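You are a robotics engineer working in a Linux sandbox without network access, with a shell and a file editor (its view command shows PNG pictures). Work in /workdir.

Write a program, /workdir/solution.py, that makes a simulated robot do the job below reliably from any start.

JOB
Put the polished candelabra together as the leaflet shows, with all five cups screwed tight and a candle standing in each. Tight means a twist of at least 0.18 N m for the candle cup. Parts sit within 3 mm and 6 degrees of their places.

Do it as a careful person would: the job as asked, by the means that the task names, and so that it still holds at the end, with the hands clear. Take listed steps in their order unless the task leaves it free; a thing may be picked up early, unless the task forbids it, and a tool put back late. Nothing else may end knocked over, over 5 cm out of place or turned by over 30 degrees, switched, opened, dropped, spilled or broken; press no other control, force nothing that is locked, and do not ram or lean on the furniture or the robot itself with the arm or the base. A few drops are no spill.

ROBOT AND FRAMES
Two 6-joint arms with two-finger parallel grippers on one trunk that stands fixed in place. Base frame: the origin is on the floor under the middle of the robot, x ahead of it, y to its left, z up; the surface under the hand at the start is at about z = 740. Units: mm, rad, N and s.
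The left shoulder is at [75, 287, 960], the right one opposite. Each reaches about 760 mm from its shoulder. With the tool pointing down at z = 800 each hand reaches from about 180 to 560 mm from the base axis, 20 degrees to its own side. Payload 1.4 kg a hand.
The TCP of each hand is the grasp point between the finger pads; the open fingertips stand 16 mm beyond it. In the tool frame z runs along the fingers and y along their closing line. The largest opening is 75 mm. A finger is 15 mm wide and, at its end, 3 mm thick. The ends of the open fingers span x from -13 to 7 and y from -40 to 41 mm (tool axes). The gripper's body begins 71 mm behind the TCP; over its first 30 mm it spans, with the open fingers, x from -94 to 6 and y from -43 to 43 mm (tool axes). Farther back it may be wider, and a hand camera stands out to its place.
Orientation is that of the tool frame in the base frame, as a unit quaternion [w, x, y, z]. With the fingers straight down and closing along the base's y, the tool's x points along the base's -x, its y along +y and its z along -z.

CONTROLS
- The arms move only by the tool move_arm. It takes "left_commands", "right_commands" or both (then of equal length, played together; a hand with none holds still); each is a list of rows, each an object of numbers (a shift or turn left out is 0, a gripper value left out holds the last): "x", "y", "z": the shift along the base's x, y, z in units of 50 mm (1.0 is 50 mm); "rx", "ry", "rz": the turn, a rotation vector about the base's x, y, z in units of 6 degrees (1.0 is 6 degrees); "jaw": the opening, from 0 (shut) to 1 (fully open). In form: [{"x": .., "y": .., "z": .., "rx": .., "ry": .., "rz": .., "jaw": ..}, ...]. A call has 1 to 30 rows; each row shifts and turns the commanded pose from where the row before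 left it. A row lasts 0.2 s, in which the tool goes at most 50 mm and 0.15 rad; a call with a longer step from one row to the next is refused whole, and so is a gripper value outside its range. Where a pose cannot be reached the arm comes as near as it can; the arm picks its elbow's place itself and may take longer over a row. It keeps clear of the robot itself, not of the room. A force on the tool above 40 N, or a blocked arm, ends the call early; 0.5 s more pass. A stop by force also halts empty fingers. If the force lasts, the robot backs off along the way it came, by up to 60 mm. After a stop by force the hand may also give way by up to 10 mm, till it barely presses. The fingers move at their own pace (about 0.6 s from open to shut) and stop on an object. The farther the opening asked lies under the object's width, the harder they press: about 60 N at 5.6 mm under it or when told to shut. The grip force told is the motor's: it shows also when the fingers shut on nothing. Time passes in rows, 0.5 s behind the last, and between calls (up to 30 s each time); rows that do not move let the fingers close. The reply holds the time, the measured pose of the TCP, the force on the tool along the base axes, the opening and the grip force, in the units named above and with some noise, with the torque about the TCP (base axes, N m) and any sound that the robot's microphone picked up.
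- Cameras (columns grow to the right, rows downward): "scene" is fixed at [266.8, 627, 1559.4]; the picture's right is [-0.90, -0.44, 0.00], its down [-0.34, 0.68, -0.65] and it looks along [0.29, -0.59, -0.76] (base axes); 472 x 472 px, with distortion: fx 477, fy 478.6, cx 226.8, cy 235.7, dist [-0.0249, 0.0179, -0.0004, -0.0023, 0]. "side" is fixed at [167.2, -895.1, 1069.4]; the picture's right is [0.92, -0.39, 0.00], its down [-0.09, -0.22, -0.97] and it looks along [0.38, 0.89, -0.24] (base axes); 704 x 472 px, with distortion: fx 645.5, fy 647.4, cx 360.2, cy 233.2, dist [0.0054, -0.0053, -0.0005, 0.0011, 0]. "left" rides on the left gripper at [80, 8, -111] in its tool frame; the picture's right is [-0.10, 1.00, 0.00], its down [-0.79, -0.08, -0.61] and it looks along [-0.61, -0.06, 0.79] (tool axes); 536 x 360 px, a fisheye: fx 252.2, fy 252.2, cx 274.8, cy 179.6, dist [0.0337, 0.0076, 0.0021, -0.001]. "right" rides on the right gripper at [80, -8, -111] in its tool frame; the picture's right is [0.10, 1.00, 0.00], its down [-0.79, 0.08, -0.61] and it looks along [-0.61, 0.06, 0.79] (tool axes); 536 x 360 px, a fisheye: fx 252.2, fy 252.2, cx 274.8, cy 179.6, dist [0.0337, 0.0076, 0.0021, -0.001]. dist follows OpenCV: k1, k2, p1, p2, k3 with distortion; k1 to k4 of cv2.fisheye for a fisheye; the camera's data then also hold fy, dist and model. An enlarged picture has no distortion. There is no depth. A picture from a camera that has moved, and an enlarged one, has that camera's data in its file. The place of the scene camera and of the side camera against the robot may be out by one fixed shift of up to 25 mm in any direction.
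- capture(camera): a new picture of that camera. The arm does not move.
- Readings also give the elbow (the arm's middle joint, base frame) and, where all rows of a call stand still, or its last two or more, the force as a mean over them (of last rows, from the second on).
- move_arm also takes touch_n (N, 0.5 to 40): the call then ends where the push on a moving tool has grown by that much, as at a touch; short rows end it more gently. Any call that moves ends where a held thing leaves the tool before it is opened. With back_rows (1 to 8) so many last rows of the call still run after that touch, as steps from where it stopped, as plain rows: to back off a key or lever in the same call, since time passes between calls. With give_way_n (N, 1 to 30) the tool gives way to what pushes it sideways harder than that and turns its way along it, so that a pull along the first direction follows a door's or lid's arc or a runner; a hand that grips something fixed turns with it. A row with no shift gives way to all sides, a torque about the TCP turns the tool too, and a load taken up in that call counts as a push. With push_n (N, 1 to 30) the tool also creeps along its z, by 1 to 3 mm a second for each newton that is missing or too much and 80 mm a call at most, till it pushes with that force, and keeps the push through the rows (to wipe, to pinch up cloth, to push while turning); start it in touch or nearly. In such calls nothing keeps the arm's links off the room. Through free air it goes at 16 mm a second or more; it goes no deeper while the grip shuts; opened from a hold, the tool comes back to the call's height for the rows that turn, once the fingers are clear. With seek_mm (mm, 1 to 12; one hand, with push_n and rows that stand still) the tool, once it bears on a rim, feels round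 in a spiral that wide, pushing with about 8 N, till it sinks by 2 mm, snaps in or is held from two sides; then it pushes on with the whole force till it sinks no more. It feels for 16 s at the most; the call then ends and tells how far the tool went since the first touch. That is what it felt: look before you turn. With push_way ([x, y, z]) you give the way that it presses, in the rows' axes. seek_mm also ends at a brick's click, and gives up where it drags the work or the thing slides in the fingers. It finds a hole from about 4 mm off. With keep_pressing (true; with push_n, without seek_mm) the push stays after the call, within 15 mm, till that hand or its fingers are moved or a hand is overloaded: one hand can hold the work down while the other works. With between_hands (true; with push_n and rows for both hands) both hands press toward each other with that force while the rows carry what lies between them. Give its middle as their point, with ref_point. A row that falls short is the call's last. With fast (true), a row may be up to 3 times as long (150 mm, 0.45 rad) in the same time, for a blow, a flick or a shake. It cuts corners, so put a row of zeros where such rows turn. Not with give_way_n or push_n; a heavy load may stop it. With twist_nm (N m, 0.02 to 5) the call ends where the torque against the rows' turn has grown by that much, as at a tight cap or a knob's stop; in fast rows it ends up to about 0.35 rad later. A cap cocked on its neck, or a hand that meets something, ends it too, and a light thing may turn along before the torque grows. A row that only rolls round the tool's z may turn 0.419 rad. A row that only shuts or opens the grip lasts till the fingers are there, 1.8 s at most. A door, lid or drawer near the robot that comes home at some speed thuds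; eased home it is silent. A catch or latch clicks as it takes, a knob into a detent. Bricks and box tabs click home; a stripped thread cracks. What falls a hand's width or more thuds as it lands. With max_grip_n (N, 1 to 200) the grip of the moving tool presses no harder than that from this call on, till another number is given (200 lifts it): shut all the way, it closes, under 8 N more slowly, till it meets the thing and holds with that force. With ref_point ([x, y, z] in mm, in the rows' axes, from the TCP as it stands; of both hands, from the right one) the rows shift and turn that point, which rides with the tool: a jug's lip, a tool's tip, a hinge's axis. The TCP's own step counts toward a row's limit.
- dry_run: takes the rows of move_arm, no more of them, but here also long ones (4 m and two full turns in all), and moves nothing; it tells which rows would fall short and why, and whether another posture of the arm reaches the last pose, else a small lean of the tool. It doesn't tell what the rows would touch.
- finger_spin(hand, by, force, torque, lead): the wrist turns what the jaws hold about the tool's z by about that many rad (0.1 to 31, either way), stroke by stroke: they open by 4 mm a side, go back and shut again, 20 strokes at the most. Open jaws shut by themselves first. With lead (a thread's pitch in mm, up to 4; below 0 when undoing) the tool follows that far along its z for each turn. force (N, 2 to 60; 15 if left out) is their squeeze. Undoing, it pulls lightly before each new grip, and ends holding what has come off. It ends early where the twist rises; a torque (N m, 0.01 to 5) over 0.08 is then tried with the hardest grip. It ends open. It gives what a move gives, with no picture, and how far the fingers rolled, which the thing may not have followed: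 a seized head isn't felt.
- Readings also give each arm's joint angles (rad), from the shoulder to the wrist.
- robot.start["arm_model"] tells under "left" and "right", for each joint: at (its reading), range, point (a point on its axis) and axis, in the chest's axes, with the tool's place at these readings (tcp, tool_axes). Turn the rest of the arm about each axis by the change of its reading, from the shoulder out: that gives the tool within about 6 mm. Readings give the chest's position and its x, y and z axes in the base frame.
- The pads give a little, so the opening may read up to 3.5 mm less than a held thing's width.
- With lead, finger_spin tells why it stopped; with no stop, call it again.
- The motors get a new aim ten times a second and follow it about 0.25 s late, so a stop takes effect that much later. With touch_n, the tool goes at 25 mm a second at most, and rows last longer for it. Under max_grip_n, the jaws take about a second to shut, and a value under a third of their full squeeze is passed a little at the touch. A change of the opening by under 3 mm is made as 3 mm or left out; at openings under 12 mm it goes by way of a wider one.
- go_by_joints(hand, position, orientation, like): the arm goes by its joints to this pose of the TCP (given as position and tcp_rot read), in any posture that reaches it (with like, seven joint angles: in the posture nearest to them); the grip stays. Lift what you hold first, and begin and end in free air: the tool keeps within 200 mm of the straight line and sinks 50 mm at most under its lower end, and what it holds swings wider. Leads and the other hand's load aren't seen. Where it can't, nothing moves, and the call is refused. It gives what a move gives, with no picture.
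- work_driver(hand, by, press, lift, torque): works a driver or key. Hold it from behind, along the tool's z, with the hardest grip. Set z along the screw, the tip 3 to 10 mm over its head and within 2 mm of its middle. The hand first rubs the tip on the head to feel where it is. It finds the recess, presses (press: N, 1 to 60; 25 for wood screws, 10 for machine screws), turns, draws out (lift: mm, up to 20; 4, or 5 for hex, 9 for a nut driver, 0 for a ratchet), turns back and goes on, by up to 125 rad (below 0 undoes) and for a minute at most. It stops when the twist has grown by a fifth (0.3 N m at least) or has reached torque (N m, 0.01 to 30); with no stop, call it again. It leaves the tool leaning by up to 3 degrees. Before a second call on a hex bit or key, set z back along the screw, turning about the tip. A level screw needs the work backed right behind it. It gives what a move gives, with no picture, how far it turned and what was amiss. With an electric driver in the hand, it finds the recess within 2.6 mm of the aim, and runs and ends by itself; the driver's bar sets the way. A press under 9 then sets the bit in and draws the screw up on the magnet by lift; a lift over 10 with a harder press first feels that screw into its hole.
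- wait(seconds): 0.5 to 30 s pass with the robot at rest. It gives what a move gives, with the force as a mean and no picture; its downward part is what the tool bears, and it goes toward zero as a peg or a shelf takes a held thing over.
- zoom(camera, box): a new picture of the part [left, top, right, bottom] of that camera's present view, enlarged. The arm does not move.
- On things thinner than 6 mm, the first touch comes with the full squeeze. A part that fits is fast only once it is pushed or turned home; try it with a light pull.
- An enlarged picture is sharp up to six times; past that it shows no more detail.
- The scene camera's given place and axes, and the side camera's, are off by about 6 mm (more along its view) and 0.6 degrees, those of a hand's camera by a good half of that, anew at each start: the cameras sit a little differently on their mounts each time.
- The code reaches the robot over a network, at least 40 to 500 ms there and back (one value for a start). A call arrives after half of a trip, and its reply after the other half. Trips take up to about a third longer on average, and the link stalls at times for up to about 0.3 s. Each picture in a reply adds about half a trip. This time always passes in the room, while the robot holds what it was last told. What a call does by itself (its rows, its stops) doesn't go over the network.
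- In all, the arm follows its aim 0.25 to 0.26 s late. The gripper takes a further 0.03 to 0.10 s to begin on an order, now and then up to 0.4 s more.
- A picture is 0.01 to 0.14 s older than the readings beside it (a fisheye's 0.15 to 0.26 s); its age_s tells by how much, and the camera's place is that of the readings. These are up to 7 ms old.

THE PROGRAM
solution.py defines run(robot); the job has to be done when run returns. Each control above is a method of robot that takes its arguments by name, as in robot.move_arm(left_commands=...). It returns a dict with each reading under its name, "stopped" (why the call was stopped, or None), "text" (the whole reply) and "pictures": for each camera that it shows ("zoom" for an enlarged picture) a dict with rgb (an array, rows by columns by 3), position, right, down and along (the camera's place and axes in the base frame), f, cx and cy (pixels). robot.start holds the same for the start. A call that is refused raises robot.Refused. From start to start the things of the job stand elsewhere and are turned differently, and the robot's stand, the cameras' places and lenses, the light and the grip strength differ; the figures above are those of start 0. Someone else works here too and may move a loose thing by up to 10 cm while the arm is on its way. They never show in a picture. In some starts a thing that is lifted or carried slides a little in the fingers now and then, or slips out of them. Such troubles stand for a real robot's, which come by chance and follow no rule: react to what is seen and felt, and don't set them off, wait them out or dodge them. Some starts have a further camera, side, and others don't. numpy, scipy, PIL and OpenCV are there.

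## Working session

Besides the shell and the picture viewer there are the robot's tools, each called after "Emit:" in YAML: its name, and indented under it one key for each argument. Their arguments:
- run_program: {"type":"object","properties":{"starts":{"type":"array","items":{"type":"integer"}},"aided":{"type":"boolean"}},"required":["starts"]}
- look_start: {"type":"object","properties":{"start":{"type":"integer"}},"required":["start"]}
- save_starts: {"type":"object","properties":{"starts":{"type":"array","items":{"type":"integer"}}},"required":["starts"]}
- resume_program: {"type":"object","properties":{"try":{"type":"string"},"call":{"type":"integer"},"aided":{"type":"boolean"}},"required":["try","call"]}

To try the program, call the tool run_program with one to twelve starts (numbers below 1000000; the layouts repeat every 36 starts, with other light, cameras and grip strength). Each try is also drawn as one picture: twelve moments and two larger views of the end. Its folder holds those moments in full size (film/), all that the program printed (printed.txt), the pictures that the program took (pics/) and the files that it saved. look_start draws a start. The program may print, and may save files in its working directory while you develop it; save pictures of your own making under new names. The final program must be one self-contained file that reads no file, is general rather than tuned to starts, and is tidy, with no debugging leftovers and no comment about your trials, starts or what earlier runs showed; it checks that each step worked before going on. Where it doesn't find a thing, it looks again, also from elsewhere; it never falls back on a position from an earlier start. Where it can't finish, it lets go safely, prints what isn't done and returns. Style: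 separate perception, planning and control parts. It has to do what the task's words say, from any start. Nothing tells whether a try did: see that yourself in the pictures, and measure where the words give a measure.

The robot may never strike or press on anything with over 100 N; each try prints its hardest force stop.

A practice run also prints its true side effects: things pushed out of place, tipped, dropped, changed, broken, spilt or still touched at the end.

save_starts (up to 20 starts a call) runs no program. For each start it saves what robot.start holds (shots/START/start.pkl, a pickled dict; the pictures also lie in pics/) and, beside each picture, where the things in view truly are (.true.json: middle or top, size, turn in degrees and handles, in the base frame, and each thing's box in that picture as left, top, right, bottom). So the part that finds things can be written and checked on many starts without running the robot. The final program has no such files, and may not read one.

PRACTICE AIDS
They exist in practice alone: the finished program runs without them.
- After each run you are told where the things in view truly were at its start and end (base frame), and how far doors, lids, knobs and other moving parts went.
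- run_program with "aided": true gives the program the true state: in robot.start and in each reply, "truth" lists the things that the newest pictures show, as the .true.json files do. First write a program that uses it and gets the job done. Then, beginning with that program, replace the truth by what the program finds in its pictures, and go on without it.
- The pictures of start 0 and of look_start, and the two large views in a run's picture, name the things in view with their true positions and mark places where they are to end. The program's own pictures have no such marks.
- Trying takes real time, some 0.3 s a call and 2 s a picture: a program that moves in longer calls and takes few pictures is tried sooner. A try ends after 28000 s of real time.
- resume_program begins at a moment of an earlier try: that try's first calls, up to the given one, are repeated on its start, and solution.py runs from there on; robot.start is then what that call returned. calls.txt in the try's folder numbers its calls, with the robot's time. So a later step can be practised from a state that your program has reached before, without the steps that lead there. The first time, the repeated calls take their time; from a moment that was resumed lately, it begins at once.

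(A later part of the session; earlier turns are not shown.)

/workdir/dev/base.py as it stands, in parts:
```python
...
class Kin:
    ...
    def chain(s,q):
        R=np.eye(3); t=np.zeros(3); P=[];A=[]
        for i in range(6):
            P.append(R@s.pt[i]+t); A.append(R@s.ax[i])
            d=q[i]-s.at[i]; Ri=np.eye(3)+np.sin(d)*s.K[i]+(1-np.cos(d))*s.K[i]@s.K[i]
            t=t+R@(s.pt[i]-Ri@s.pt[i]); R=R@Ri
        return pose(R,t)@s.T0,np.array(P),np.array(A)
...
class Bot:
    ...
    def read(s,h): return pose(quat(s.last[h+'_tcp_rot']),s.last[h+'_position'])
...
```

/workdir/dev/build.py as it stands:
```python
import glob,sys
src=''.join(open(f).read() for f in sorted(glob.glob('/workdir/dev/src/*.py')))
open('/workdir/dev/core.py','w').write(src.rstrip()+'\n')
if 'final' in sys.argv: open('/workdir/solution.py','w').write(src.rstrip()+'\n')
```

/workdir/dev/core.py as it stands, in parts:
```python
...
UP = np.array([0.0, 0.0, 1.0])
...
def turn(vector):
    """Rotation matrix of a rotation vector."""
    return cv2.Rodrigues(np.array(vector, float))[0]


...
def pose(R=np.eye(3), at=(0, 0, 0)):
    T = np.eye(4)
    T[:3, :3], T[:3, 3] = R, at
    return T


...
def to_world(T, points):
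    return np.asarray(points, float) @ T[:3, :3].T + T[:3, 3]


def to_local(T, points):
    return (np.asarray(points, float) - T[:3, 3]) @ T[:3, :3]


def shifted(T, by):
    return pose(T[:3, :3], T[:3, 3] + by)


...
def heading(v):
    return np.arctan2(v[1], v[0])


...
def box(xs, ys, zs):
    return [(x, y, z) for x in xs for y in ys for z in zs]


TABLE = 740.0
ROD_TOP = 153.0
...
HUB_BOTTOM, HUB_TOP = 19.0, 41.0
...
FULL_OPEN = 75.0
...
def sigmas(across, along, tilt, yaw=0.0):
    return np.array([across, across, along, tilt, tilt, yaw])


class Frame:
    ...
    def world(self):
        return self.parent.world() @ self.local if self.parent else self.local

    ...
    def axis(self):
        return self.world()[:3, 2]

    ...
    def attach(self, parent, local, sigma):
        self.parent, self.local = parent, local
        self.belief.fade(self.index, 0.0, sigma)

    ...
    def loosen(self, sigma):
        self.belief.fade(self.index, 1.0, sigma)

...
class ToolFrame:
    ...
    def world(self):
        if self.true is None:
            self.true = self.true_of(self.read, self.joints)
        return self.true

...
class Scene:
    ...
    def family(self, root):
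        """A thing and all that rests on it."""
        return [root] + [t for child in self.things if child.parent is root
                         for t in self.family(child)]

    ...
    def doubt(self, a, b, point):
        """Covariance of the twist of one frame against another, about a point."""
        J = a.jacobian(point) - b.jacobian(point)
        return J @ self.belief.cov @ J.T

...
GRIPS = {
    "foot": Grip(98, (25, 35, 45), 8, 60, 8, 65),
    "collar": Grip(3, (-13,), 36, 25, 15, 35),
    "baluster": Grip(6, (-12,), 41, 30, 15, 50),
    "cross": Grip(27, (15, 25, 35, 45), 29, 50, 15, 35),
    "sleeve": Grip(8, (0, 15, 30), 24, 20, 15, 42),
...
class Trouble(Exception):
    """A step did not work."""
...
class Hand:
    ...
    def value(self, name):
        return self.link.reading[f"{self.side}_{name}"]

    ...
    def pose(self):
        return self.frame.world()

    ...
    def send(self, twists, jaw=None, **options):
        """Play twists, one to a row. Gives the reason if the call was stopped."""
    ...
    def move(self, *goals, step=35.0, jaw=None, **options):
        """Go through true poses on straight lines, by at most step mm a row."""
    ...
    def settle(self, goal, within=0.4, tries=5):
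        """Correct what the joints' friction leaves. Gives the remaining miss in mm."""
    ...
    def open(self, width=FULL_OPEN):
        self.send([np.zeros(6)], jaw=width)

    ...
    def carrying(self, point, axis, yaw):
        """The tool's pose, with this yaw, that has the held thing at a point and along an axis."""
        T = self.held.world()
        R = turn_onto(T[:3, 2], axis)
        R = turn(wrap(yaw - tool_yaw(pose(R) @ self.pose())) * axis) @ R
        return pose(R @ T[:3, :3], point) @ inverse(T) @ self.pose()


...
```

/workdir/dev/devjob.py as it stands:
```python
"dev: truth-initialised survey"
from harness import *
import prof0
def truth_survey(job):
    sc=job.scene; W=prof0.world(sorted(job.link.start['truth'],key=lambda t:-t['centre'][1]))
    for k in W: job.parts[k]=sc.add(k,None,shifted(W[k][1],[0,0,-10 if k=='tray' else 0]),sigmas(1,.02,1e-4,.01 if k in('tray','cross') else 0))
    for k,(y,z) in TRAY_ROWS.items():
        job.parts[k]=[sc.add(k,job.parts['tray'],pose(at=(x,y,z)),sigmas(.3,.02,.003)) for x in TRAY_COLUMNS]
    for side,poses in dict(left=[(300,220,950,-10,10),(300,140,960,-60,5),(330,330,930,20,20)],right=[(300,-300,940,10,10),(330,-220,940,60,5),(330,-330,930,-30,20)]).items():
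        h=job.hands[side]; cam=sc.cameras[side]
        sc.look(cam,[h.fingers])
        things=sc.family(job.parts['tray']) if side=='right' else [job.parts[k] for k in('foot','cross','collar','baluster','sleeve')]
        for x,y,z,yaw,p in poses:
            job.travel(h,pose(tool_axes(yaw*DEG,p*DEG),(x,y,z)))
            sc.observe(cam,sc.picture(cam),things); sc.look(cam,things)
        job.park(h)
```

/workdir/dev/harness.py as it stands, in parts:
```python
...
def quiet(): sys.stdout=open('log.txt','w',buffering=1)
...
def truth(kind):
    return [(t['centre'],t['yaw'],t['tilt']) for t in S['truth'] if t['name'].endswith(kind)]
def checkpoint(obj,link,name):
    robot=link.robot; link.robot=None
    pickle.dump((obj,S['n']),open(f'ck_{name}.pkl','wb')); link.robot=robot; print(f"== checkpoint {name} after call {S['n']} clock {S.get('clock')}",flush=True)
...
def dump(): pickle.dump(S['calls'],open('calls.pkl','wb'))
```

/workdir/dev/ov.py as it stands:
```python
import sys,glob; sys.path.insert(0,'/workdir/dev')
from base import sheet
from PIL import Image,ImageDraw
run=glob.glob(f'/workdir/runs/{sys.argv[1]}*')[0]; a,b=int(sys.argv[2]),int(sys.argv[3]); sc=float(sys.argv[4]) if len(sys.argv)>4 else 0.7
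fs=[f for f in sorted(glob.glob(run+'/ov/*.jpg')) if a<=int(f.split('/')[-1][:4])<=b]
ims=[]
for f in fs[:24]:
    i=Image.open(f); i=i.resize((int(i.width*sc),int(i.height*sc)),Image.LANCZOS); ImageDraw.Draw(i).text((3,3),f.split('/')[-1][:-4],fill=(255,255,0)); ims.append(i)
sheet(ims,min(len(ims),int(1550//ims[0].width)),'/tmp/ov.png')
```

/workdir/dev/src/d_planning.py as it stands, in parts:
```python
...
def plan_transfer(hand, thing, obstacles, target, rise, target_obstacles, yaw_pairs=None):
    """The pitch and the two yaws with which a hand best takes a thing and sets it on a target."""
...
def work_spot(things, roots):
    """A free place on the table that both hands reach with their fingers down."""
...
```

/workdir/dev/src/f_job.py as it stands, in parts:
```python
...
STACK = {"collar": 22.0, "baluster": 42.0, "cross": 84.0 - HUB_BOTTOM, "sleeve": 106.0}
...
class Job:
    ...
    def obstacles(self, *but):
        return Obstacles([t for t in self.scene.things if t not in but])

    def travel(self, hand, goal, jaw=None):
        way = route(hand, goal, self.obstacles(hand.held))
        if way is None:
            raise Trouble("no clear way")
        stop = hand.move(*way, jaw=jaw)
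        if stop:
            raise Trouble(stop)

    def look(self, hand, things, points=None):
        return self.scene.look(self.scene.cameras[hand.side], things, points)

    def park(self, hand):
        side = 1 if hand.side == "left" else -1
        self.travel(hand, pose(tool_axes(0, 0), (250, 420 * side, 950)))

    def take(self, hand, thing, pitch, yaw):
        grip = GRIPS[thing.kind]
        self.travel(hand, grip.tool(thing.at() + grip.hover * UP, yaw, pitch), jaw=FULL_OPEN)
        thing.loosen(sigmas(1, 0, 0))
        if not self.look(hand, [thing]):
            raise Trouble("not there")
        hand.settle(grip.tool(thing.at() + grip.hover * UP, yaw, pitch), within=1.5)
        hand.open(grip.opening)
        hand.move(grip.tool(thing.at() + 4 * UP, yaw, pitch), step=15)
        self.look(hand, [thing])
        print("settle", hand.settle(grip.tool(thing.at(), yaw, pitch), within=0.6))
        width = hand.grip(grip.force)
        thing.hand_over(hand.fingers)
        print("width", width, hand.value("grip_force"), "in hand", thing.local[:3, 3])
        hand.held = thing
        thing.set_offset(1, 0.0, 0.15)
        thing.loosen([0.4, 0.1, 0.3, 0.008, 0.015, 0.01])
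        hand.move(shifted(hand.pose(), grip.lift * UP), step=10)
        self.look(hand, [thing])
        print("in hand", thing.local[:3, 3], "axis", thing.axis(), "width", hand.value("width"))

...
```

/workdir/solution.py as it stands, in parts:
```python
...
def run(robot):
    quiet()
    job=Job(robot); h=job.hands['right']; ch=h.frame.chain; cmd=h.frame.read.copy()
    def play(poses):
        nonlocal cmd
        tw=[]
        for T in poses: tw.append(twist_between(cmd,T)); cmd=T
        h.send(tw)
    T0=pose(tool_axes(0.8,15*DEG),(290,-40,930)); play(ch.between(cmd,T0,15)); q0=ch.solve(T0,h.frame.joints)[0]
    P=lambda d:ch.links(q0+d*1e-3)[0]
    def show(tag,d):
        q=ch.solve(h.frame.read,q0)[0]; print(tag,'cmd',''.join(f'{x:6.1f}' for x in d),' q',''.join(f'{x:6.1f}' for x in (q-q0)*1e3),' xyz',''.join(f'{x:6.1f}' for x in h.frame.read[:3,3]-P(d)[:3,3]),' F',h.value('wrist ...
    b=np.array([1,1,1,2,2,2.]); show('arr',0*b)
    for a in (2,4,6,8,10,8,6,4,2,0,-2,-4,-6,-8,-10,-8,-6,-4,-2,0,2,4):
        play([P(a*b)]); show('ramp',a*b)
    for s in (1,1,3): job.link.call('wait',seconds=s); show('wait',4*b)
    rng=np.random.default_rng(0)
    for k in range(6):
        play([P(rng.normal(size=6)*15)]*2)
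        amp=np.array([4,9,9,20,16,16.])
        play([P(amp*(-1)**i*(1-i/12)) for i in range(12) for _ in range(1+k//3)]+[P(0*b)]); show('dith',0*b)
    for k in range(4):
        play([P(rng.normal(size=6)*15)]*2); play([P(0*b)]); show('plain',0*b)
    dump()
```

```bash
cd /workdir && cat runs/007_start0/log.txt runs/007_start3/log.txt
```

```text
   [2] move_arm: right hand out of reach, approached as far as the arm can: row 1 (row 1: the arm would meet the other arm; short by 5.0 mm and 0.0 rad)
arr cmd    0.0   0.0   0.0   0.0   0.0   0.0  q   -9.7 -19.5  18.1   5.2  -4.1  -4.6  xyz   -1.8  -6.3   1.4  F [-1.7, -4.4, -0.1] [0.02, 0.05, -0.01]
ramp cmd    2.0   2.0   2.0   4.0   4.0   4.0  q   -6.4 -16.4  18.0   5.7  -0.5  -1.8  xyz   -1.2  -4.9   1.7  F [1.0, -0.8, 0.0] [-0.01, 0.03, 0.02]
ramp cmd    4.0   4.0   4.0   8.0   8.0   8.0  q   -6.5 -12.6  18.8   9.4   2.7   1.2  xyz   -0.5  -5.1   1.4  F [-2.1, -1.9, 0.0] [0.02, 0.01, 0.06]
ramp cmd    6.0   6.0   6.0  12.0  12.0  12.0  q   -6.1 -10.9  18.7  14.8   4.1   3.4  xyz   -0.2  -5.0   2.0  F [-1.8, -2.6, -0.2] [0.03, 0.0, 0.05]
ramp cmd    8.0   8.0   8.0  16.0  16.0  16.0  q   -4.1  -8.1  19.2  14.4   5.8   7.8  xyz    0.5  -3.6   2.2  F [0.6, -2.3, -0.5] [0.08, 0.0, 0.03]
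ramp cmd   10.0  10.0  10.0  20.0  20.0  20.0  q    2.0  -9.7  24.1   9.3  17.7  18.8  xyz    1.2  -2.2   2.7  F [2.5, 0.7, 1.6] [0.06, 0.01, 0.05]
ramp cmd    8.0   8.0   8.0  16.0  16.0  16.0  q    1.8  -8.9  23.5   9.1  17.7  18.6  xyz    0.2  -3.2   1.4  F [0.3, -2.2, -0.6] [0.04, -0.04, 0.05]
ramp cmd    6.0   6.0   6.0  12.0  12.0  12.0  q   -0.4  -9.9  20.8  11.9  15.4  16.7  xyz   -0.6  -4.5   1.2  F [1.1, 1.2, 1.5] [0.01, -0.01, -0.01]
ramp cmd    4.0   4.0   4.0   8.0   8.0   8.0  q   -2.4  -7.1  14.1  15.5  14.6  12.1  xyz   -0.6  -5.4   0.8  F [-1.7, -2.7, -1.1] [0.02, 0.0, -0.05]
ramp cmd    2.0   2.0   2.0   4.0   4.0   4.0  q   -4.8  -7.6  13.2  15.2  10.2   8.4  xyz   -1.4  -6.3  -0.0  F [1.7, 1.5, 0.4] [-0.05, 0.08, -0.03]
ramp cmd    0.0   0.0   0.0   0.0   0.0   0.0  q   -6.6  -9.4  10.5  14.3   7.3   2.4  xyz   -1.6  -6.9   0.0  F [-1.3, -0.2, -0.6] [-0.02, -0.04, -0.05]
ramp cmd   -2.0  -2.0  -2.0  -4.0  -4.0  -4.0  q   -6.2 -11.0  12.6  12.0   8.3   2.7  xyz   -2.8  -8.0  -1.3  F [-1.6, -0.5, -2.0] [0.01, 0.02, -0.06]
ramp cmd   -4.0  -4.0  -4.0  -8.0  -8.0  -8.0  q   -6.4 -10.8  11.9  12.5   8.2   2.4  xyz   -3.9  -9.0  -2.5  F [-1.4, -0.4, -1.8] [-0.06, -0.03, -0.04]
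ramp cmd   -6.0  -6.0  -6.0 -12.0 -12.0 -12.0  q   -6.4 -10.8  11.9  12.5   8.2   2.4  xyz   -5.1 -10.1  -3.8  F [-0.8, -0.5, -2.0] [-0.07, 0.0, -0.04]
ramp cmd   -8.0  -8.0  -8.0 -16.0 -16.0 -16.0  q   -8.7  -9.6  10.2  10.1   7.2   3.9  xyz   -5.3 -10.7  -5.0  F [1.5, 1.2, 0.1] [-0.03, 0.01, 0.01]
ramp cmd  -10.0 -10.0 -10.0 -20.0 -20.0 -20.0  q   -8.7  -9.6  10.2  10.1   7.2   3.9  xyz   -6.5 -11.7  -6.4  F [0.6, 2.6, 0.0] [-0.01, -0.02, -0.02]
ramp cmd   -8.0  -8.0  -8.0 -16.0 -16.0 -16.0  q   -5.0 -11.5  16.2   7.2   9.5   3.7  xyz   -6.6 -10.8  -5.9  F [1.5, 2.3, 1.4] [0.03, 0.04, 0.01]
ramp cmd   -6.0  -6.0  -6.0 -12.0 -12.0 -12.0  q   -5.7 -10.6  17.1   8.8   7.6   3.2  xyz   -5.8 -10.3  -5.2  F [-2.2, -3.2, -1.3] [0.0, -0.02, -0.01]
ramp cmd   -4.0  -4.0  -4.0  -8.0  -8.0  -8.0  q   -1.6  -6.6  15.7  10.8  13.9  13.0  xyz   -5.3  -8.8  -4.8  F [-1.3, -2.5, -0.2] [0.08, -0.01, 0.05]
ramp cmd   -2.0  -2.0  -2.0  -4.0  -4.0  -4.0  q   -1.3  -7.3  23.3   3.8  13.9  13.3  xyz   -4.5  -8.1  -5.2  F [-3.1, -3.2, -0.6] [0.07, -0.08, 0.01]
ramp cmd    0.0   0.0   0.0   0.0   0.0   0.0  q   -2.8  -6.2  22.3   5.6  13.2  16.4  xyz   -3.2  -7.3  -4.0  F [-1.0, -2.5, 0.0] [0.13, -0.04, 0.02]
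ramp cmd    2.0   2.0   2.0   4.0   4.0   4.0  q   -3.0  -6.6  22.8   4.7  11.2  14.6  xyz   -2.1  -6.0  -2.7  F [2.9, 1.1, 1.9] [0.09, -0.09, 0.06]
ramp cmd    4.0   4.0   4.0   8.0   8.0   8.0  q   -3.0  -7.0  23.7   4.2  11.2  14.6  xyz   -1.0  -5.1  -1.6  F [2.3, 0.8, 1.5] [0.08, -0.05, 0.01]
wait cmd    4.0   4.0   4.0   8.0   8.0   8.0  q   -3.0  -6.9  24.1   3.8  11.2  14.6  xyz   -1.0  -5.1  -1.7  F [1.1, 0.7, 2.9] [0.09, -0.05, 0.06]
wait cmd    4.0   4.0   4.0   8.0   8.0   8.0  q   -2.1  -6.7  23.7   4.8  13.2  15.3  xyz   -1.1  -5.2  -1.7  F [1.2, 0.4, 3.0] [0.1, -0.04, 0.04]
wait cmd    4.0   4.0   4.0   8.0   8.0   8.0  q   -2.2  -6.9  24.4   4.4  13.1  15.1  xyz   -1.1  -5.3  -1.8  F [1.0, -0.1, 1.4] [0.1, -0.08, 0.03]
   [29] move_arm: right hand out of reach, approached as far as the arm can: row 1 (row 1: the arm would meet the other arm; short by 3.0 mm and 0.017 rad)
dith cmd    0.0   0.0   0.0   0.0   0.0   0.0  q   -1.9  -7.1  26.9   3.9  12.9  20.0  xyz   -4.2  -7.6  -4.9  F [-2.0, -2.1, 0.4] [0.16, -0.1, 0.04]
   [30] move_arm: right hand out of reach, approached as far as the arm can: row 1 (row 1: the arm would meet the other arm; short by 11.0 mm and 0.035 rad)
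   [31] move_arm: right hand out of reach, approached as far as the arm can: row 1 (row 1: the arm would meet the other arm; short by 13.0 mm and 0.052 rad) | the right forearm leant on something, up to 4 N
dith cmd    0.0   0.0   0.0   0.0   0.0   0.0  q   -4.7  -9.2  31.2   0.8  15.4  21.4  xyz   -3.5  -8.8  -5.3  F [2.0, 2.8, 2.6] [0.17, -0.14, 0.04]
   [33] move_arm: right hand out of reach, approached as far as the arm can: row 1 (row 1: the arm would meet the other arm; short by 9.0 mm and 0.035 rad)
dith cmd    0.0   0.0   0.0   0.0   0.0   0.0  q  -20.7  -7.4  32.5  31.5  24.2  23.6  xyz   -3.9 -19.2  -6.5  F [1.0, -2.0, 1.8] [0.03, 0.01, 0.04]
   [34] move_arm: right hand out of reach, approached as far as the arm can: row 1 (row 1: the arm would meet the other arm; short by 7.0 mm and 0.035 rad)
dith cmd    0.0   0.0   0.0   0.0   0.0   0.0  q  -19.2 -21.2  36.6  20.5  37.4  30.7  xyz   -1.5 -18.7  -3.1  F [-0.8, -3.2, -1.1] [0.0, -0.01, -0.02]
   [37] move_arm: the right forearm leant on something, up to 5 N
dith cmd    0.0   0.0   0.0   0.0   0.0   0.0  q  -20.5 -24.8  37.1  17.1  33.5  29.0  xyz   -1.1 -18.0  -2.1  F [-1.0, -0.1, -1.0] [-0.01, -0.02, -0.01]
dith cmd    0.0   0.0   0.0   0.0   0.0   0.0  q  -18.6 -20.9  27.2  22.3  36.3  28.7  xyz   -0.2 -16.8  -0.8  F [0.5, 1.4, 1.1] [0.0, 0.03, 0.02]
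plain cmd    0.0   0.0   0.0   0.0   0.0   0.0  q  -19.8 -24.9  37.8  20.3  32.2  32.6  xyz   -2.2 -18.3  -2.3  F [3.4, 2.9, 0.9] [-0.04, 0.05, -0.03]
plain cmd    0.0   0.0   0.0   0.0   0.0   0.0  q  -18.5 -18.3  33.7  16.9  39.6  33.0  xyz   -0.4 -17.5  -3.2  F [-0.1, 1.0, -1.4] [0.01, -0.04, -0.06]
   [44] move_arm: right hand out of reach, approached as far as the arm can: row 1 (row 1: the arm would meet the other arm; short by 3.0 mm and 0.0 rad)
plain cmd    0.0   0.0   0.0   0.0   0.0   0.0  q  -26.0 -25.7  35.2  17.1  36.2  27.6  xyz    1.0 -19.2  -1.3  F [3.4, 3.9, 1.4] [0.0, 0.03, 0.05]
plain cmd    0.0   0.0   0.0   0.0   0.0   0.0  q  -26.1 -21.4  27.7  24.7  31.1  21.8  xyz    0.7 -18.7  -0.8  F [-1.6, -2.8, -1.6] [0.01, -0.01, 0.04]
arr cmd    0.0   0.0   0.0   0.0   0.0   0.0  q   -3.8  -7.4   6.6  13.8  -8.1  -8.3  xyz   -3.1  -4.0   0.4  F [-2.6, -4.4, -1.0] [0.07, 0.05, 0.03]
ramp cmd    2.0   2.0   2.0   4.0   4.0   4.0  q    0.9  -6.6   5.5  15.8   1.6  -0.2  xyz   -2.3  -2.8   1.7  F [0.5, -1.4, 1.8] [0.06, 0.05, 0.02]
ramp cmd    4.0   4.0   4.0   8.0   8.0   8.0  q   -0.0  -4.9   8.5  11.9   3.2  -1.4  xyz   -0.6  -2.2   1.6  F [-1.1, -1.5, 0.7] [-0.04, 0.02, -0.01]
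ramp cmd    6.0   6.0   6.0  12.0  12.0  12.0  q    5.8  -0.0   7.0  15.8  10.5   8.1  xyz   -0.7  -0.8   1.6  F [-2.6, -5.2, -2.2] [-0.01, -0.04, 0.0]
ramp cmd    8.0   8.0   8.0  16.0  16.0  16.0  q    6.9   3.8   8.3  16.0  12.4   7.2  xyz    0.1  -0.1   1.2  F [-1.7, -3.0, -1.1] [0.04, 0.01, 0.01]
ramp cmd   10.0  10.0  10.0  20.0  20.0  20.0  q    6.8   3.9   9.5  21.9  13.9  11.5  xyz    0.2  -0.4   2.0  F [-2.2, -1.9, -0.7] [0.01, 0.04, 0.02]
ramp cmd    8.0   8.0   8.0  16.0  16.0  16.0  q    5.9   4.7   4.7  21.4  13.6  10.6  xyz    0.2  -0.6   1.8  F [1.4, 1.2, 1.7] [-0.03, 0.01, 0.0]
ramp cmd    6.0   6.0   6.0  12.0  12.0  12.0  q    6.2   3.2   8.9  14.4  13.6  10.8  xyz   -0.7  -1.2   0.1  F [0.7, 1.4, 0.8] [-0.03, 0.04, 0.03]
ramp cmd    4.0   4.0   4.0   8.0   8.0   8.0  q    3.1   1.6   5.1  14.3  11.3   9.8  xyz   -0.6  -1.9   0.4  F [-1.4, -0.6, -1.7] [-0.01, -0.01, -0.03]
ramp cmd    2.0   2.0   2.0   4.0   4.0   4.0  q    0.6   0.9   6.1  12.1   6.8   5.2  xyz   -1.4  -2.9  -0.8  F [-2.3, -1.1, -2.0] [-0.03, -0.09, -0.01]
ramp cmd    0.0   0.0   0.0   0.0   0.0   0.0  q   -2.0  -0.2   3.9  12.6   4.5  -3.5  xyz   -1.6  -4.2  -1.2  F [-2.4, -0.1, -2.4] [-0.05, -0.07, 0.03]
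ramp cmd   -2.0  -2.0  -2.0  -4.0  -4.0  -4.0  q   -4.6   0.0  -0.1  18.2  -2.5 -14.2  xyz   -2.8  -5.6  -1.6  F [-2.4, -0.9, -3.8] [-0.05, -0.09, 0.04]
ramp cmd   -4.0  -4.0  -4.0  -8.0  -8.0  -8.0  q   -5.9  -0.6  -1.3  19.2  -4.6 -15.3  xyz   -3.8  -6.6  -2.4  F [-3.5, -2.1, -3.6] [-0.04, -0.11, 0.02]
ramp cmd   -6.0  -6.0  -6.0 -12.0 -12.0 -12.0  q   -6.7  -3.8  -2.0  20.6  -6.2 -19.6  xyz   -4.9  -7.9  -2.5  F [2.9, 2.5, -1.9] [-0.08, -0.03, 0.0]
ramp cmd   -8.0  -8.0  -8.0 -16.0 -16.0 -16.0  q  -11.7 -10.4   0.2  16.8 -15.3 -26.9  xyz   -5.5  -8.9  -2.2  F [-1.8, -1.3, -4.1] [-0.04, -0.13, 0.06]
ramp cmd  -10.0 -10.0 -10.0 -20.0 -20.0 -20.0  q  -10.1 -10.6  -4.6  21.1 -12.5 -27.5  xyz   -6.5  -9.6  -2.2  F [-3.8, -2.3, -4.6] [0.03, -0.12, 0.09]
ramp cmd   -8.0  -8.0  -8.0 -16.0 -16.0 -16.0  q  -10.1 -13.8  -0.0  16.2 -15.2 -27.1  xyz   -5.7  -8.3  -1.0  F [-4.3, -3.9, -3.3] [0.01, -0.13, 0.09]
ramp cmd   -6.0  -6.0  -6.0 -12.0 -12.0 -12.0  q   -7.3 -13.0  -0.7  16.7 -13.1 -27.3  xyz   -4.8  -6.9   0.2  F [-2.6, -3.9, -2.6] [0.03, -0.1, 0.09]
ramp cmd   -4.0  -4.0  -4.0  -8.0  -8.0  -8.0  q   -7.1  -7.3  -2.2  14.4 -13.8 -27.0  xyz   -3.2  -5.0   0.1  F [-4.1, -3.9, -1.9] [0.09, -0.14, 0.1]
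ramp cmd   -2.0  -2.0  -2.0  -4.0  -4.0  -4.0  q   -2.2  -8.5  -1.5  15.7  -5.3 -14.2  xyz   -2.9  -3.8   1.6  F [0.6, -1.3, 0.5] [0.21, -0.08, 0.08]
ramp cmd    0.0   0.0   0.0   0.0   0.0   0.0  q   -3.4  -5.8   2.1  11.1  -6.4 -15.3  xyz   -1.5  -2.9   1.1  F [0.1, -0.4, 0.9] [0.03, -0.02, 0.01]
ramp cmd    2.0   2.0   2.0   4.0   4.0   4.0  q    1.0  -0.1   1.7  14.8   0.2  -4.5  xyz   -1.6  -1.9   0.6  F [-3.5, -4.2, -1.8] [0.08, -0.02, 0.1]
ramp cmd    4.0   4.0   4.0   8.0   8.0   8.0  q    0.8  -0.4   6.5  10.3   0.7  -0.3  xyz   -0.6  -1.1   0.7  F [0.8, -0.8, 0.7] [-0.01, 0.04, 0.01]
wait cmd    4.0   4.0   4.0   8.0   8.0   8.0  q    0.8  -0.4   6.5  10.3   0.7  -0.3  xyz   -0.6  -1.1   0.7  F [0.3, -1.3, 0.4] [-0.01, 0.04, 0.05]
wait cmd    4.0   4.0   4.0   8.0   8.0   8.0  q    0.8  -0.4   6.5  10.3   0.7  -0.3  xyz   -0.6  -1.1   0.7  F [0.0, 0.2, 0.4] [-0.02, 0.01, 0.0]
wait cmd    4.0   4.0   4.0   8.0   8.0   8.0  q    0.8  -0.4   6.5  10.3   0.7  -0.3  xyz   -0.6  -1.1   0.7  F [-0.1, -0.3, 0.2] [-0.01, 0.03, 0.03]
dith cmd    0.0   0.0   0.0   0.0   0.0   0.0  q   -4.8  -6.6   7.5   8.3  -2.0  -8.2  xyz   -1.4  -4.1   0.0  F [1.9, 2.3, 1.2] [-0.02, -0.03, 0.03]
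dith cmd    0.0   0.0   0.0   0.0   0.0   0.0  q   -1.8  -6.0   4.4  13.4  -0.3  -5.3  xyz   -2.3  -3.8   0.5  F [-1.3, -0.7, -1.7] [-0.01, -0.07, 0.0]
dith cmd    0.0   0.0   0.0   0.0   0.0   0.0  q   -2.8  -2.8   0.8  16.5   0.4  -6.4  xyz   -1.8  -4.0   0.4  F [-2.4, -2.3, -2.1] [0.0, -0.09, 0.01]
dith cmd    0.0   0.0   0.0   0.0   0.0   0.0  q   -1.0  -8.2   4.5  14.8   2.8  -2.3  xyz   -2.4  -4.1   1.2  F [1.4, 2.5, 0.5] [-0.04, 0.03, -0.03]
dith cmd    0.0   0.0   0.0   0.0   0.0   0.0  q    1.3  -7.1   8.2   7.2   1.6  -7.0  xyz   -2.5  -3.0   0.0  F [2.4, 2.0, 0.4] [-0.02, -0.02, 0.03]
dith cmd    0.0   0.0   0.0   0.0   0.0   0.0  q   -1.4  -3.5   0.4  19.6   0.2  -2.4  xyz   -2.7  -4.0   0.7  F [-3.3, -3.3, -2.2] [0.03, -0.05, -0.01]
plain cmd    0.0   0.0   0.0   0.0   0.0   0.0  q   -2.9  -6.9   4.7  16.0  -5.3  -1.4  xyz   -3.2  -3.9   0.7  F [1.0, -0.8, -0.5] [0.07, 0.03, 0.01]
plain cmd    0.0   0.0   0.0   0.0   0.0   0.0  q   -1.3  -1.0   1.8  15.0  -1.8  -3.9  xyz   -2.5  -3.3  -0.4  F [-1.5, -0.6, -3.3] [0.01, -0.07, -0.02]
plain cmd    0.0   0.0   0.0   0.0   0.0   0.0  q    2.5   0.8  -0.9  16.5   0.8  -1.2  xyz   -3.0  -2.4  -0.3  F [-1.2, -1.1, -3.6] [-0.02, -0.11, 0.0]
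plain cmd    0.0   0.0   0.0   0.0   0.0   0.0  q   -1.8  -8.7  10.1   7.1  -7.5  -4.5  xyz   -3.2  -3.0   0.0  F [-1.1, -1.8, -1.9] [0.07, -0.04, 0.03]
```

```bash
cd /workdir && sed -i "s|    job=Job(robot); h=|    job=Job(robot); job.park(job.hands['left']); h=|; s|,' F',h.value('wrist_force'),h.value('torque'))|)|" solution.py
```

```text
(no output)
```

Emit:
run_program:
  starts: [3]
  aided: true

```text
start 3: the program ran to its end; ended at 74 s after 47 calls; force stops 0; side effects: none; picture: runs/008_start3/film.png
truly, at the start (base frame, mm): candelabra foot middle [511.0, 49.0, 816.0], turned -84.0 degrees; brass collar middle [384.0, 51.0, 750.0], turned -106.0 degrees; brass baluster middle [312.0, 179.0, 761.0], turned -58.0 degrees; brass sleeve middle [405.0, 195.0, 757.0], turned -83.0 degrees; brass arm cross middle [585.0, 298.0, 765.0], turned -71.0 degrees; drip pan middle [572.0, -106.0, 762.0], turned -110.0 degrees; red candle middle [643.0, -131.0, 793.0], turned -110.0 degrees; drip pan middle [550.0, -167.0, 762.0], turned -110.0 degrees; red candle middle [621.0, -192.0, 793.0], turned -110.0 degrees; drip pan middle [528.0, -228.0, 762.0], turned -110.0 degrees; red candle middle [599.0, -253.0, 793.0], turned -110.0 degrees; drip pan middle [506.0, -289.0, 762.0], turned -110.0 degrees; red candle middle [576.0, -315.0, 793.0], turned -110.0 degrees; drip pan middle [484.0, -350.0, 762.0], turned -110.0 degrees; red candle middle [554.0, -376.0, 793.0], turned -110.0 degrees; candle cup middle [502.0, -80.0, 768.0], turned -110.0 degrees
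truly, at the end (base frame, mm): candelabra foot middle [511.0, 49.0, 816.0], turned -84.0 degrees; brass collar middle [384.0, 51.0, 750.0], turned -106.0 degrees; brass baluster middle [312.0, 179.0, 761.0], turned -58.0 degrees; brass sleeve middle [405.0, 195.0, 757.0], turned -83.0 degrees; brass arm cross middle [585.0, 298.0, 765.0], turned -71.0 degrees; drip pan middle [572.0, -106.0, 762.0], turned -110.0 degrees; red candle middle [643.0, -131.0, 793.0], turned -110.0 degrees; drip pan middle [550.0, -167.0, 762.0], turned -110.0 degrees; red candle middle [621.0, -192.0, 793.0], turned -110.0 degrees; drip pan middle [528.0, -228.0, 762.0], turned -110.0 degrees; red candle middle [599.0, -253.0, 793.0], turned -110.0 degrees; drip pan middle [506.0, -289.0, 762.0], turned -110.0 degrees; red candle middle [576.0, -315.0, 793.0], turned -110.0 degrees; drip pan middle [484.0, -350.0, 762.0], turned -110.0 degrees; red candle middle [554.0, -376.0, 793.0], turned -110.0 degrees; candle cup middle [502.0, -80.0, 768.0], turned -110.0 degrees
```

```bash
cd /workdir && cat runs/008_start3/log.txt | cut -c1-8,10-16,52-200
```

```text
arr cmd   0.0  4.5 -13.1  10.9   1.5  -7.9  -3.4  xyz   -1.8  -2.6   1.3
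ramp cmd   2.0 -2.2  -8.2  11.3   2.5  -3.9  -3.5  xyz   -1.0  -1.8   0.9
ramp cmd   4.0  1.0  -0.9   4.5  11.0   1.9   1.7  xyz   -0.3  -0.8   1.4
ramp cmd   6.0  1.4   3.7   4.3  13.9   3.0   2.7  xyz    0.4  -0.3   1.1
ramp cmd   8.0  1.8   3.0   7.8  16.6   5.3   5.6  xyz    0.6  -0.5   1.6
ramp cmd  10.0  7.0   4.9   9.0  23.2  13.0  11.9  xyz   -0.1  -0.4   1.8
ramp cmd   8.0  7.8   1.9  15.0  15.8  13.2  12.6  xyz   -1.4  -1.2   0.1
ramp cmd   6.0  4.3   2.9   3.8  16.2  10.7  11.1  xyz    0.1  -0.5   1.5
ramp cmd   4.0  3.2   1.0   7.2  10.1   9.9   5.6  xyz   -0.4  -1.5   0.1
ramp cmd   2.0 -0.9  -1.6   7.7   3.0   4.2   1.3  xyz    0.0  -1.7  -0.3
ramp cmd   0.0 -1.5   0.1  -3.2   6.9   1.6  -3.5  xyz    0.2  -1.2   0.7
ramp cmd  -2.0 -3.6  -4.2   1.5  -1.6  -1.5  -3.4  xyz   -0.3  -1.8  -0.3
ramp cmd  -4.0 -6.5  -4.8  -0.0  -1.4  -6.2  -8.3  xyz   -0.9  -2.8  -1.0
ramp cmd  -6.0 -7.2  -8.5  -3.0  -7.9  -7.4 -13.4  xyz   -0.2  -2.2  -0.1
ramp cmd  -8.0 -7.8  -8.7  -6.3  -9.9  -9.8 -16.3  xyz   -0.6  -2.1  -0.4
ramp cmd -10.0 10.0  -9.1 -11.6 -10.5 -14.6 -20.5  xyz   -0.6  -2.0  -0.1
ramp cmd  -8.0 -9.9 -14.5  -2.6 -16.9 -15.6 -21.0  xyz   -0.1  -1.5   0.7
ramp cmd  -6.0 -9.9  -9.3  -5.1 -11.4 -17.0 -20.1  xyz    0.5  -0.9   0.8
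ramp cmd  -4.0 -4.8  -5.4  -6.2  -6.1 -12.3 -13.0  xyz   -0.0   0.3   1.0
ramp cmd  -2.0 -3.2  -5.4  -2.3  -5.7  -6.7  -7.7  xyz    0.5   0.3   1.2
ramp cmd   0.0 -0.3  -6.5   4.7  -6.0  -4.5  -8.7  xyz    0.0   0.4   1.0
ramp cmd   2.0  0.2  -6.4   9.6  -3.6  -2.7  -3.1  xyz   -0.2   0.1   0.9
ramp cmd   4.0  2.8  -2.9  10.5   3.6   3.8   1.3  xyz   -0.4  -0.5   0.6
wait cmd   4.0  2.4  -2.4   9.3   6.0   2.8   1.1  xyz   -0.6  -0.7   0.7
wait cmd   4.0  2.6  -2.2   9.0   6.1   2.9   1.2  xyz   -0.6  -0.6   0.7
wait cmd   4.0  2.8  -2.0   8.3   6.6   2.9   1.4  xyz   -0.6  -0.5   0.8
dith cmd   0.0 -1.0  -6.5   5.0  -0.1   0.1  -1.0  xyz   -0.5  -1.2   0.8
dith cmd   0.0 -0.9  -4.5  -0.1   3.8  -3.1  -5.0  xyz   -0.5  -0.6   1.4
dith cmd   0.0  0.4  -6.6   5.2  -1.1  -1.9  -3.9  xyz   -0.9  -0.6   0.8
dith cmd   0.0  0.5  -4.9  -1.7   3.2   0.8  -4.1  xyz    0.0  -0.2   2.0
dith cmd   0.0 -2.7  -1.7  -4.8   6.6  -1.2  -2.5  xyz    0.5  -0.7   1.7
dith cmd   0.0 -2.6  -5.5   0.3   5.4  -1.4  -4.2  xyz   -0.2  -1.5   1.6
plain cm    0.0 -3.8  -6.3   4.6   5.5  -7.0   1.7  xyz   -1.6  -1.9   0.7
plain cm    0.0 -1.0  -5.9   7.8   1.8   2.6   3.2  xyz   -1.2  -2.3  -0.2
plain cm    0.0 -0.1  -8.4  10.0  -2.1  -2.0   2.8  xyz   -1.7  -1.3   0.1
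plain cm    0.0 -2.5  -7.4   7.8   7.1  -5.0  -5.5  xyz   -2.3  -3.0   0.2
```

```bash
cd /workdir
python3 - <<'EOF'
p='/workdir/dev/src/f_job.py'; s=open(p).read()
a=s.index('        hand.move(shifted(hand.pose(), grip.lift * UP), step=10)')
s=s[:a]+'''        top = shifted(hand.pose(), grip.lift * UP)
        hand.move(top, step=10)
        hand.settle(top, within=2, tries=2)
        self.look_at_held(hand)

    def look_at_held(self, hand):
        thing = hand.held
        for size in (0.3, 3):
            thing.loosen(size * np.array([1, 0.2, 1, 0.01, 0.03, 0.01]))
            fit = self.look(hand, [thing])
            if fit and fit.score > 0.5:
                break
        print("in hand", thing.local[:3, 3], "axis", thing.axis(), "width", hand.value("width"))

    def let_go(self, hand, parent, local, sigma, rise):
        thing, grip = hand.held, GRIPS[hand.held.kind]
        hand.open(grip.opening)
        hand.held = None
        thing.attach(parent, local, sigma)
        hand.move(shifted(hand.pose(), rise * UP), step=20)

    def fetch_foot(self):
        foot, grip = self.parts["foot"], GRIPS["foot"]
        spot = work_spot(self.scene.things, [h.frame.chain.root for h in self.hands.values()])
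        others = self.obstacles(foot)
        plans = {h: plan_transfer(h, foot, others, spot, grip.hover, others) for h in self.hands.values()}
        hand = max(plans, key=lambda h: plans[h][0])
        pitch, yaw, put_yaw = plans[hand][1]
        print("spot", spot, hand.side, np.degrees(plans[hand][1]))
        self.take(hand, foot, pitch, yaw)
        self.travel(hand, hand.carrying(spot + 15 * UP, UP, put_yaw))
        self.look_at_held(hand)
        hand.settle(hand.carrying(spot + 5 * UP, UP, put_yaw), within=1.5)
        hand.send([np.r_[0, 0, -2, 0, 0, 0]] * 6)
        print(foot.at(), hand.value("wrist_force"), hand.value("torque"))
        at = foot.at()
        hand.open(FULL_OPEN)
        hand.held = None
        foot.attach(None, pose(at=np.r_[at[:2], TABLE]), sigmas(3, 0.02, 0.0002))
        hand.move(shifted(hand.pose(), grip.hover * UP), step=20)
        self.look(hand, [foot])
        if hand.side == "right":
            self.park(hand)

    def thread_on(self, kind):
        hand, thing, foot, grip = self.hands["left"], self.parts[kind], self.parts["foot"], GRIPS[kind]
        bore = HUB_BOTTOM if kind == "cross" else 0
        rise = ROD_TOP - bore - STACK[kind] + 20
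        stack = self.scene.family(foot)
        worth, (pitch, yaw, put_yaw) = plan_transfer(
            hand, thing, self.obstacles(thing), foot.at() + STACK[kind] * UP, rise, self.obstacles(thing, foot),
            heading(thing.world()[:3, 0]) + np.pi / 4 + np.arange(4) * np.pi / 2 if kind == "cross" else None)
        print(kind, worth, np.degrees([pitch, yaw, put_yaw]))
        self.take(hand, thing, pitch, yaw)
        over = lambda h: hand.carrying(to_world(foot.world(), (0, 0, h - bore)), UP, put_yaw)
        self.travel(hand, over(ROD_TOP + 20))
        self.look_at_held(hand)
        self.look(hand, stack)
        hand.move(over(ROD_TOP + 4))
        self.look(hand, stack + [thing])
        for camera in self.scene.fixed:
            self.scene.look(camera, [thing, foot], to_world(foot.world(), box((-20, 20), (-20, 20), (110, 190))))
        print("doubt", np.sqrt(np.diag(self.scene.doubt(thing, foot, thing.at())))[:3])
        print("settle", hand.settle(over(ROD_TOP + 3), within=0.5, tries=8))
        for k in range(9):
            stop = hand.send([np.r_[0, 0, -3, 0, 0, 0]], touch_n=10)
            print(to_local(foot.world(), to_world(thing.world(), (0, 0, bore))), np.degrees(thing.axis()[:2]), hand.value("wrist_force"))
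            if stop:
                break
        if to_local(foot.world(), thing.at())[2] + bore > 135:
            raise Trouble("stuck")
        hand.move(over(STACK[kind] + bore + 4), step=5, touch_n=12)
        for k in range(4):
            print(to_local(foot.world(), to_world(thing.world(), (0, 0, bore))), np.degrees(thing.axis()[:2]), hand.value("wrist_force"))
            hand.send([np.r_[0, 0, -2, 0, 0, 0]])
        local = pose(turn(heading(thing.world()[:3, 0]) * UP), STACK[kind] * UP)
        self.let_go(hand, foot, local, sigmas(0.3, 0.3, 0.005, 0.03 * (kind == "cross")), rise)
        foot.loosen(sigmas(0.5, 0, 0))
        self.look(hand, stack + [thing])
'''
open(p,'w').write(s)
EOF
cat > solution.py <<'EOF'
import sys; sys.path.insert(0,'/workdir/dev')
from devjob import *
def run(robot):
    quiet()
    job=Job(robot)
    try:
        truth_survey(job); checkpoint(job,job.link,'survey')
        job.fetch_foot(); checkpoint(job,job.link,'foot')
        print(job.parts['foot'].at(),truth('foot'))
        for k in STACK:
            job.thread_on(k); print(job.parts['foot'].at(),truth('foot'),truth(k)); checkpoint(job,job.link,k)
    finally: dump()
EOF
python3 dev/build.py
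```

```text
(no output)
```

Emit:
run_program:
  starts: [0]
  aided: true

```text
start 0: the program crashed; ended at 32 s after 24 calls; force stops 0; side effects: none; picture: runs/009_start0/film.png
truly, at the start (base frame, mm): candelabra foot middle [560.0, 41.0, 816.0], turned -106.0 degrees; brass collar middle [337.0, 119.0, 750.0], turned -128.0 degrees; brass baluster middle [418.0, 253.0, 761.0], turned -80.0 degrees; brass sleeve middle [361.0, 270.0, 757.0], turned -60.0 degrees; brass arm cross middle [573.0, 294.0, 765.0], turned -63.0 degrees; drip pan middle [428.0, -130.0, 762.0], turned -68.0 degrees; red candle middle [498.0, -101.0, 793.0], turned -68.0 degrees; drip pan middle [453.0, -190.0, 762.0], turned -68.0 degrees; red candle middle [522.0, -162.0, 793.0], turned -68.0 degrees; drip pan middle [478.0, -250.0, 762.0], turned -68.0 degrees; red candle middle [547.0, -222.0, 793.0], turned -68.0 degrees; drip pan middle [502.0, -310.0, 762.0], turned -68.0 degrees; red candle middle [572.0, -282.0, 793.0], turned -68.0 degrees; drip pan middle [527.0, -370.0, 762.0], turned -68.0 degrees; red candle middle [597.0, -342.0, 793.0], turned -68.0 degrees; candle cup middle [359.0, -158.0, 768.0], turned -68.0 degrees
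truly, at the end (base frame, mm): candelabra foot middle [631.0, 2.0, 816.0], turned -107.0 degrees; brass collar middle [337.0, 119.0, 750.0], turned -128.0 degrees; brass baluster middle [418.0, 253.0, 761.0], turned -80.0 degrees; brass sleeve middle [361.0, 270.0, 757.0], turned -60.0 degrees; brass arm cross middle [573.0, 294.0, 765.0], turned -63.0 degrees; drip pan middle [428.0, -130.0, 762.0], turned -68.0 degrees; red candle middle [498.0, -101.0, 793.0], turned -68.0 degrees; drip pan middle [453.0, -190.0, 762.0], turned -68.0 degrees; red candle middle [522.0, -162.0, 793.0], turned -68.0 degrees; drip pan middle [478.0, -250.0, 762.0], turned -68.0 degrees; red candle middle [547.0, -222.0, 793.0], turned -68.0 degrees; drip pan middle [502.0, -310.0, 762.0], turned -68.0 degrees; red candle middle [572.0, -282.0, 793.0], turned -68.0 degrees; drip pan middle [527.0, -370.0, 762.0], turned -68.0 degrees; red candle middle [597.0, -342.0, 793.0], turned -68.0 degrees; candle cup middle [359.0, -158.0, 768.0], turned -68.0 degrees
Traceback (most recent call last):
  File "solution.py", line 8, in run
    job.fetch_foot(); checkpoint(job,job.link,'foot')
    ~~~~~~~~~~~~~~^^
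  File "/workdir/dev/core.py", line 1271, in fetch_foot
    self.take(hand, foot, pitch, yaw)
    ~~~~~~~~~^^^^^^^^^^^^^^^^^^^^^^^^
  File "/workdir/dev/core.py", line 1230, in take
    raise Trouble("not there")
core.Trouble: not there
```

```bash
cd /workdir && tail -n +16 runs/009_start0/log.txt | cut -c1-170
```

```text
spot [275.  10. 740.] left [ 35.   -32.43 -58.47]
   [24] fit foot f=641 score 0.11 n=469 chi=3.2 d=[10.39  2.54  6.93] [-0.2 -1.1 -0. ]  0.1s
```

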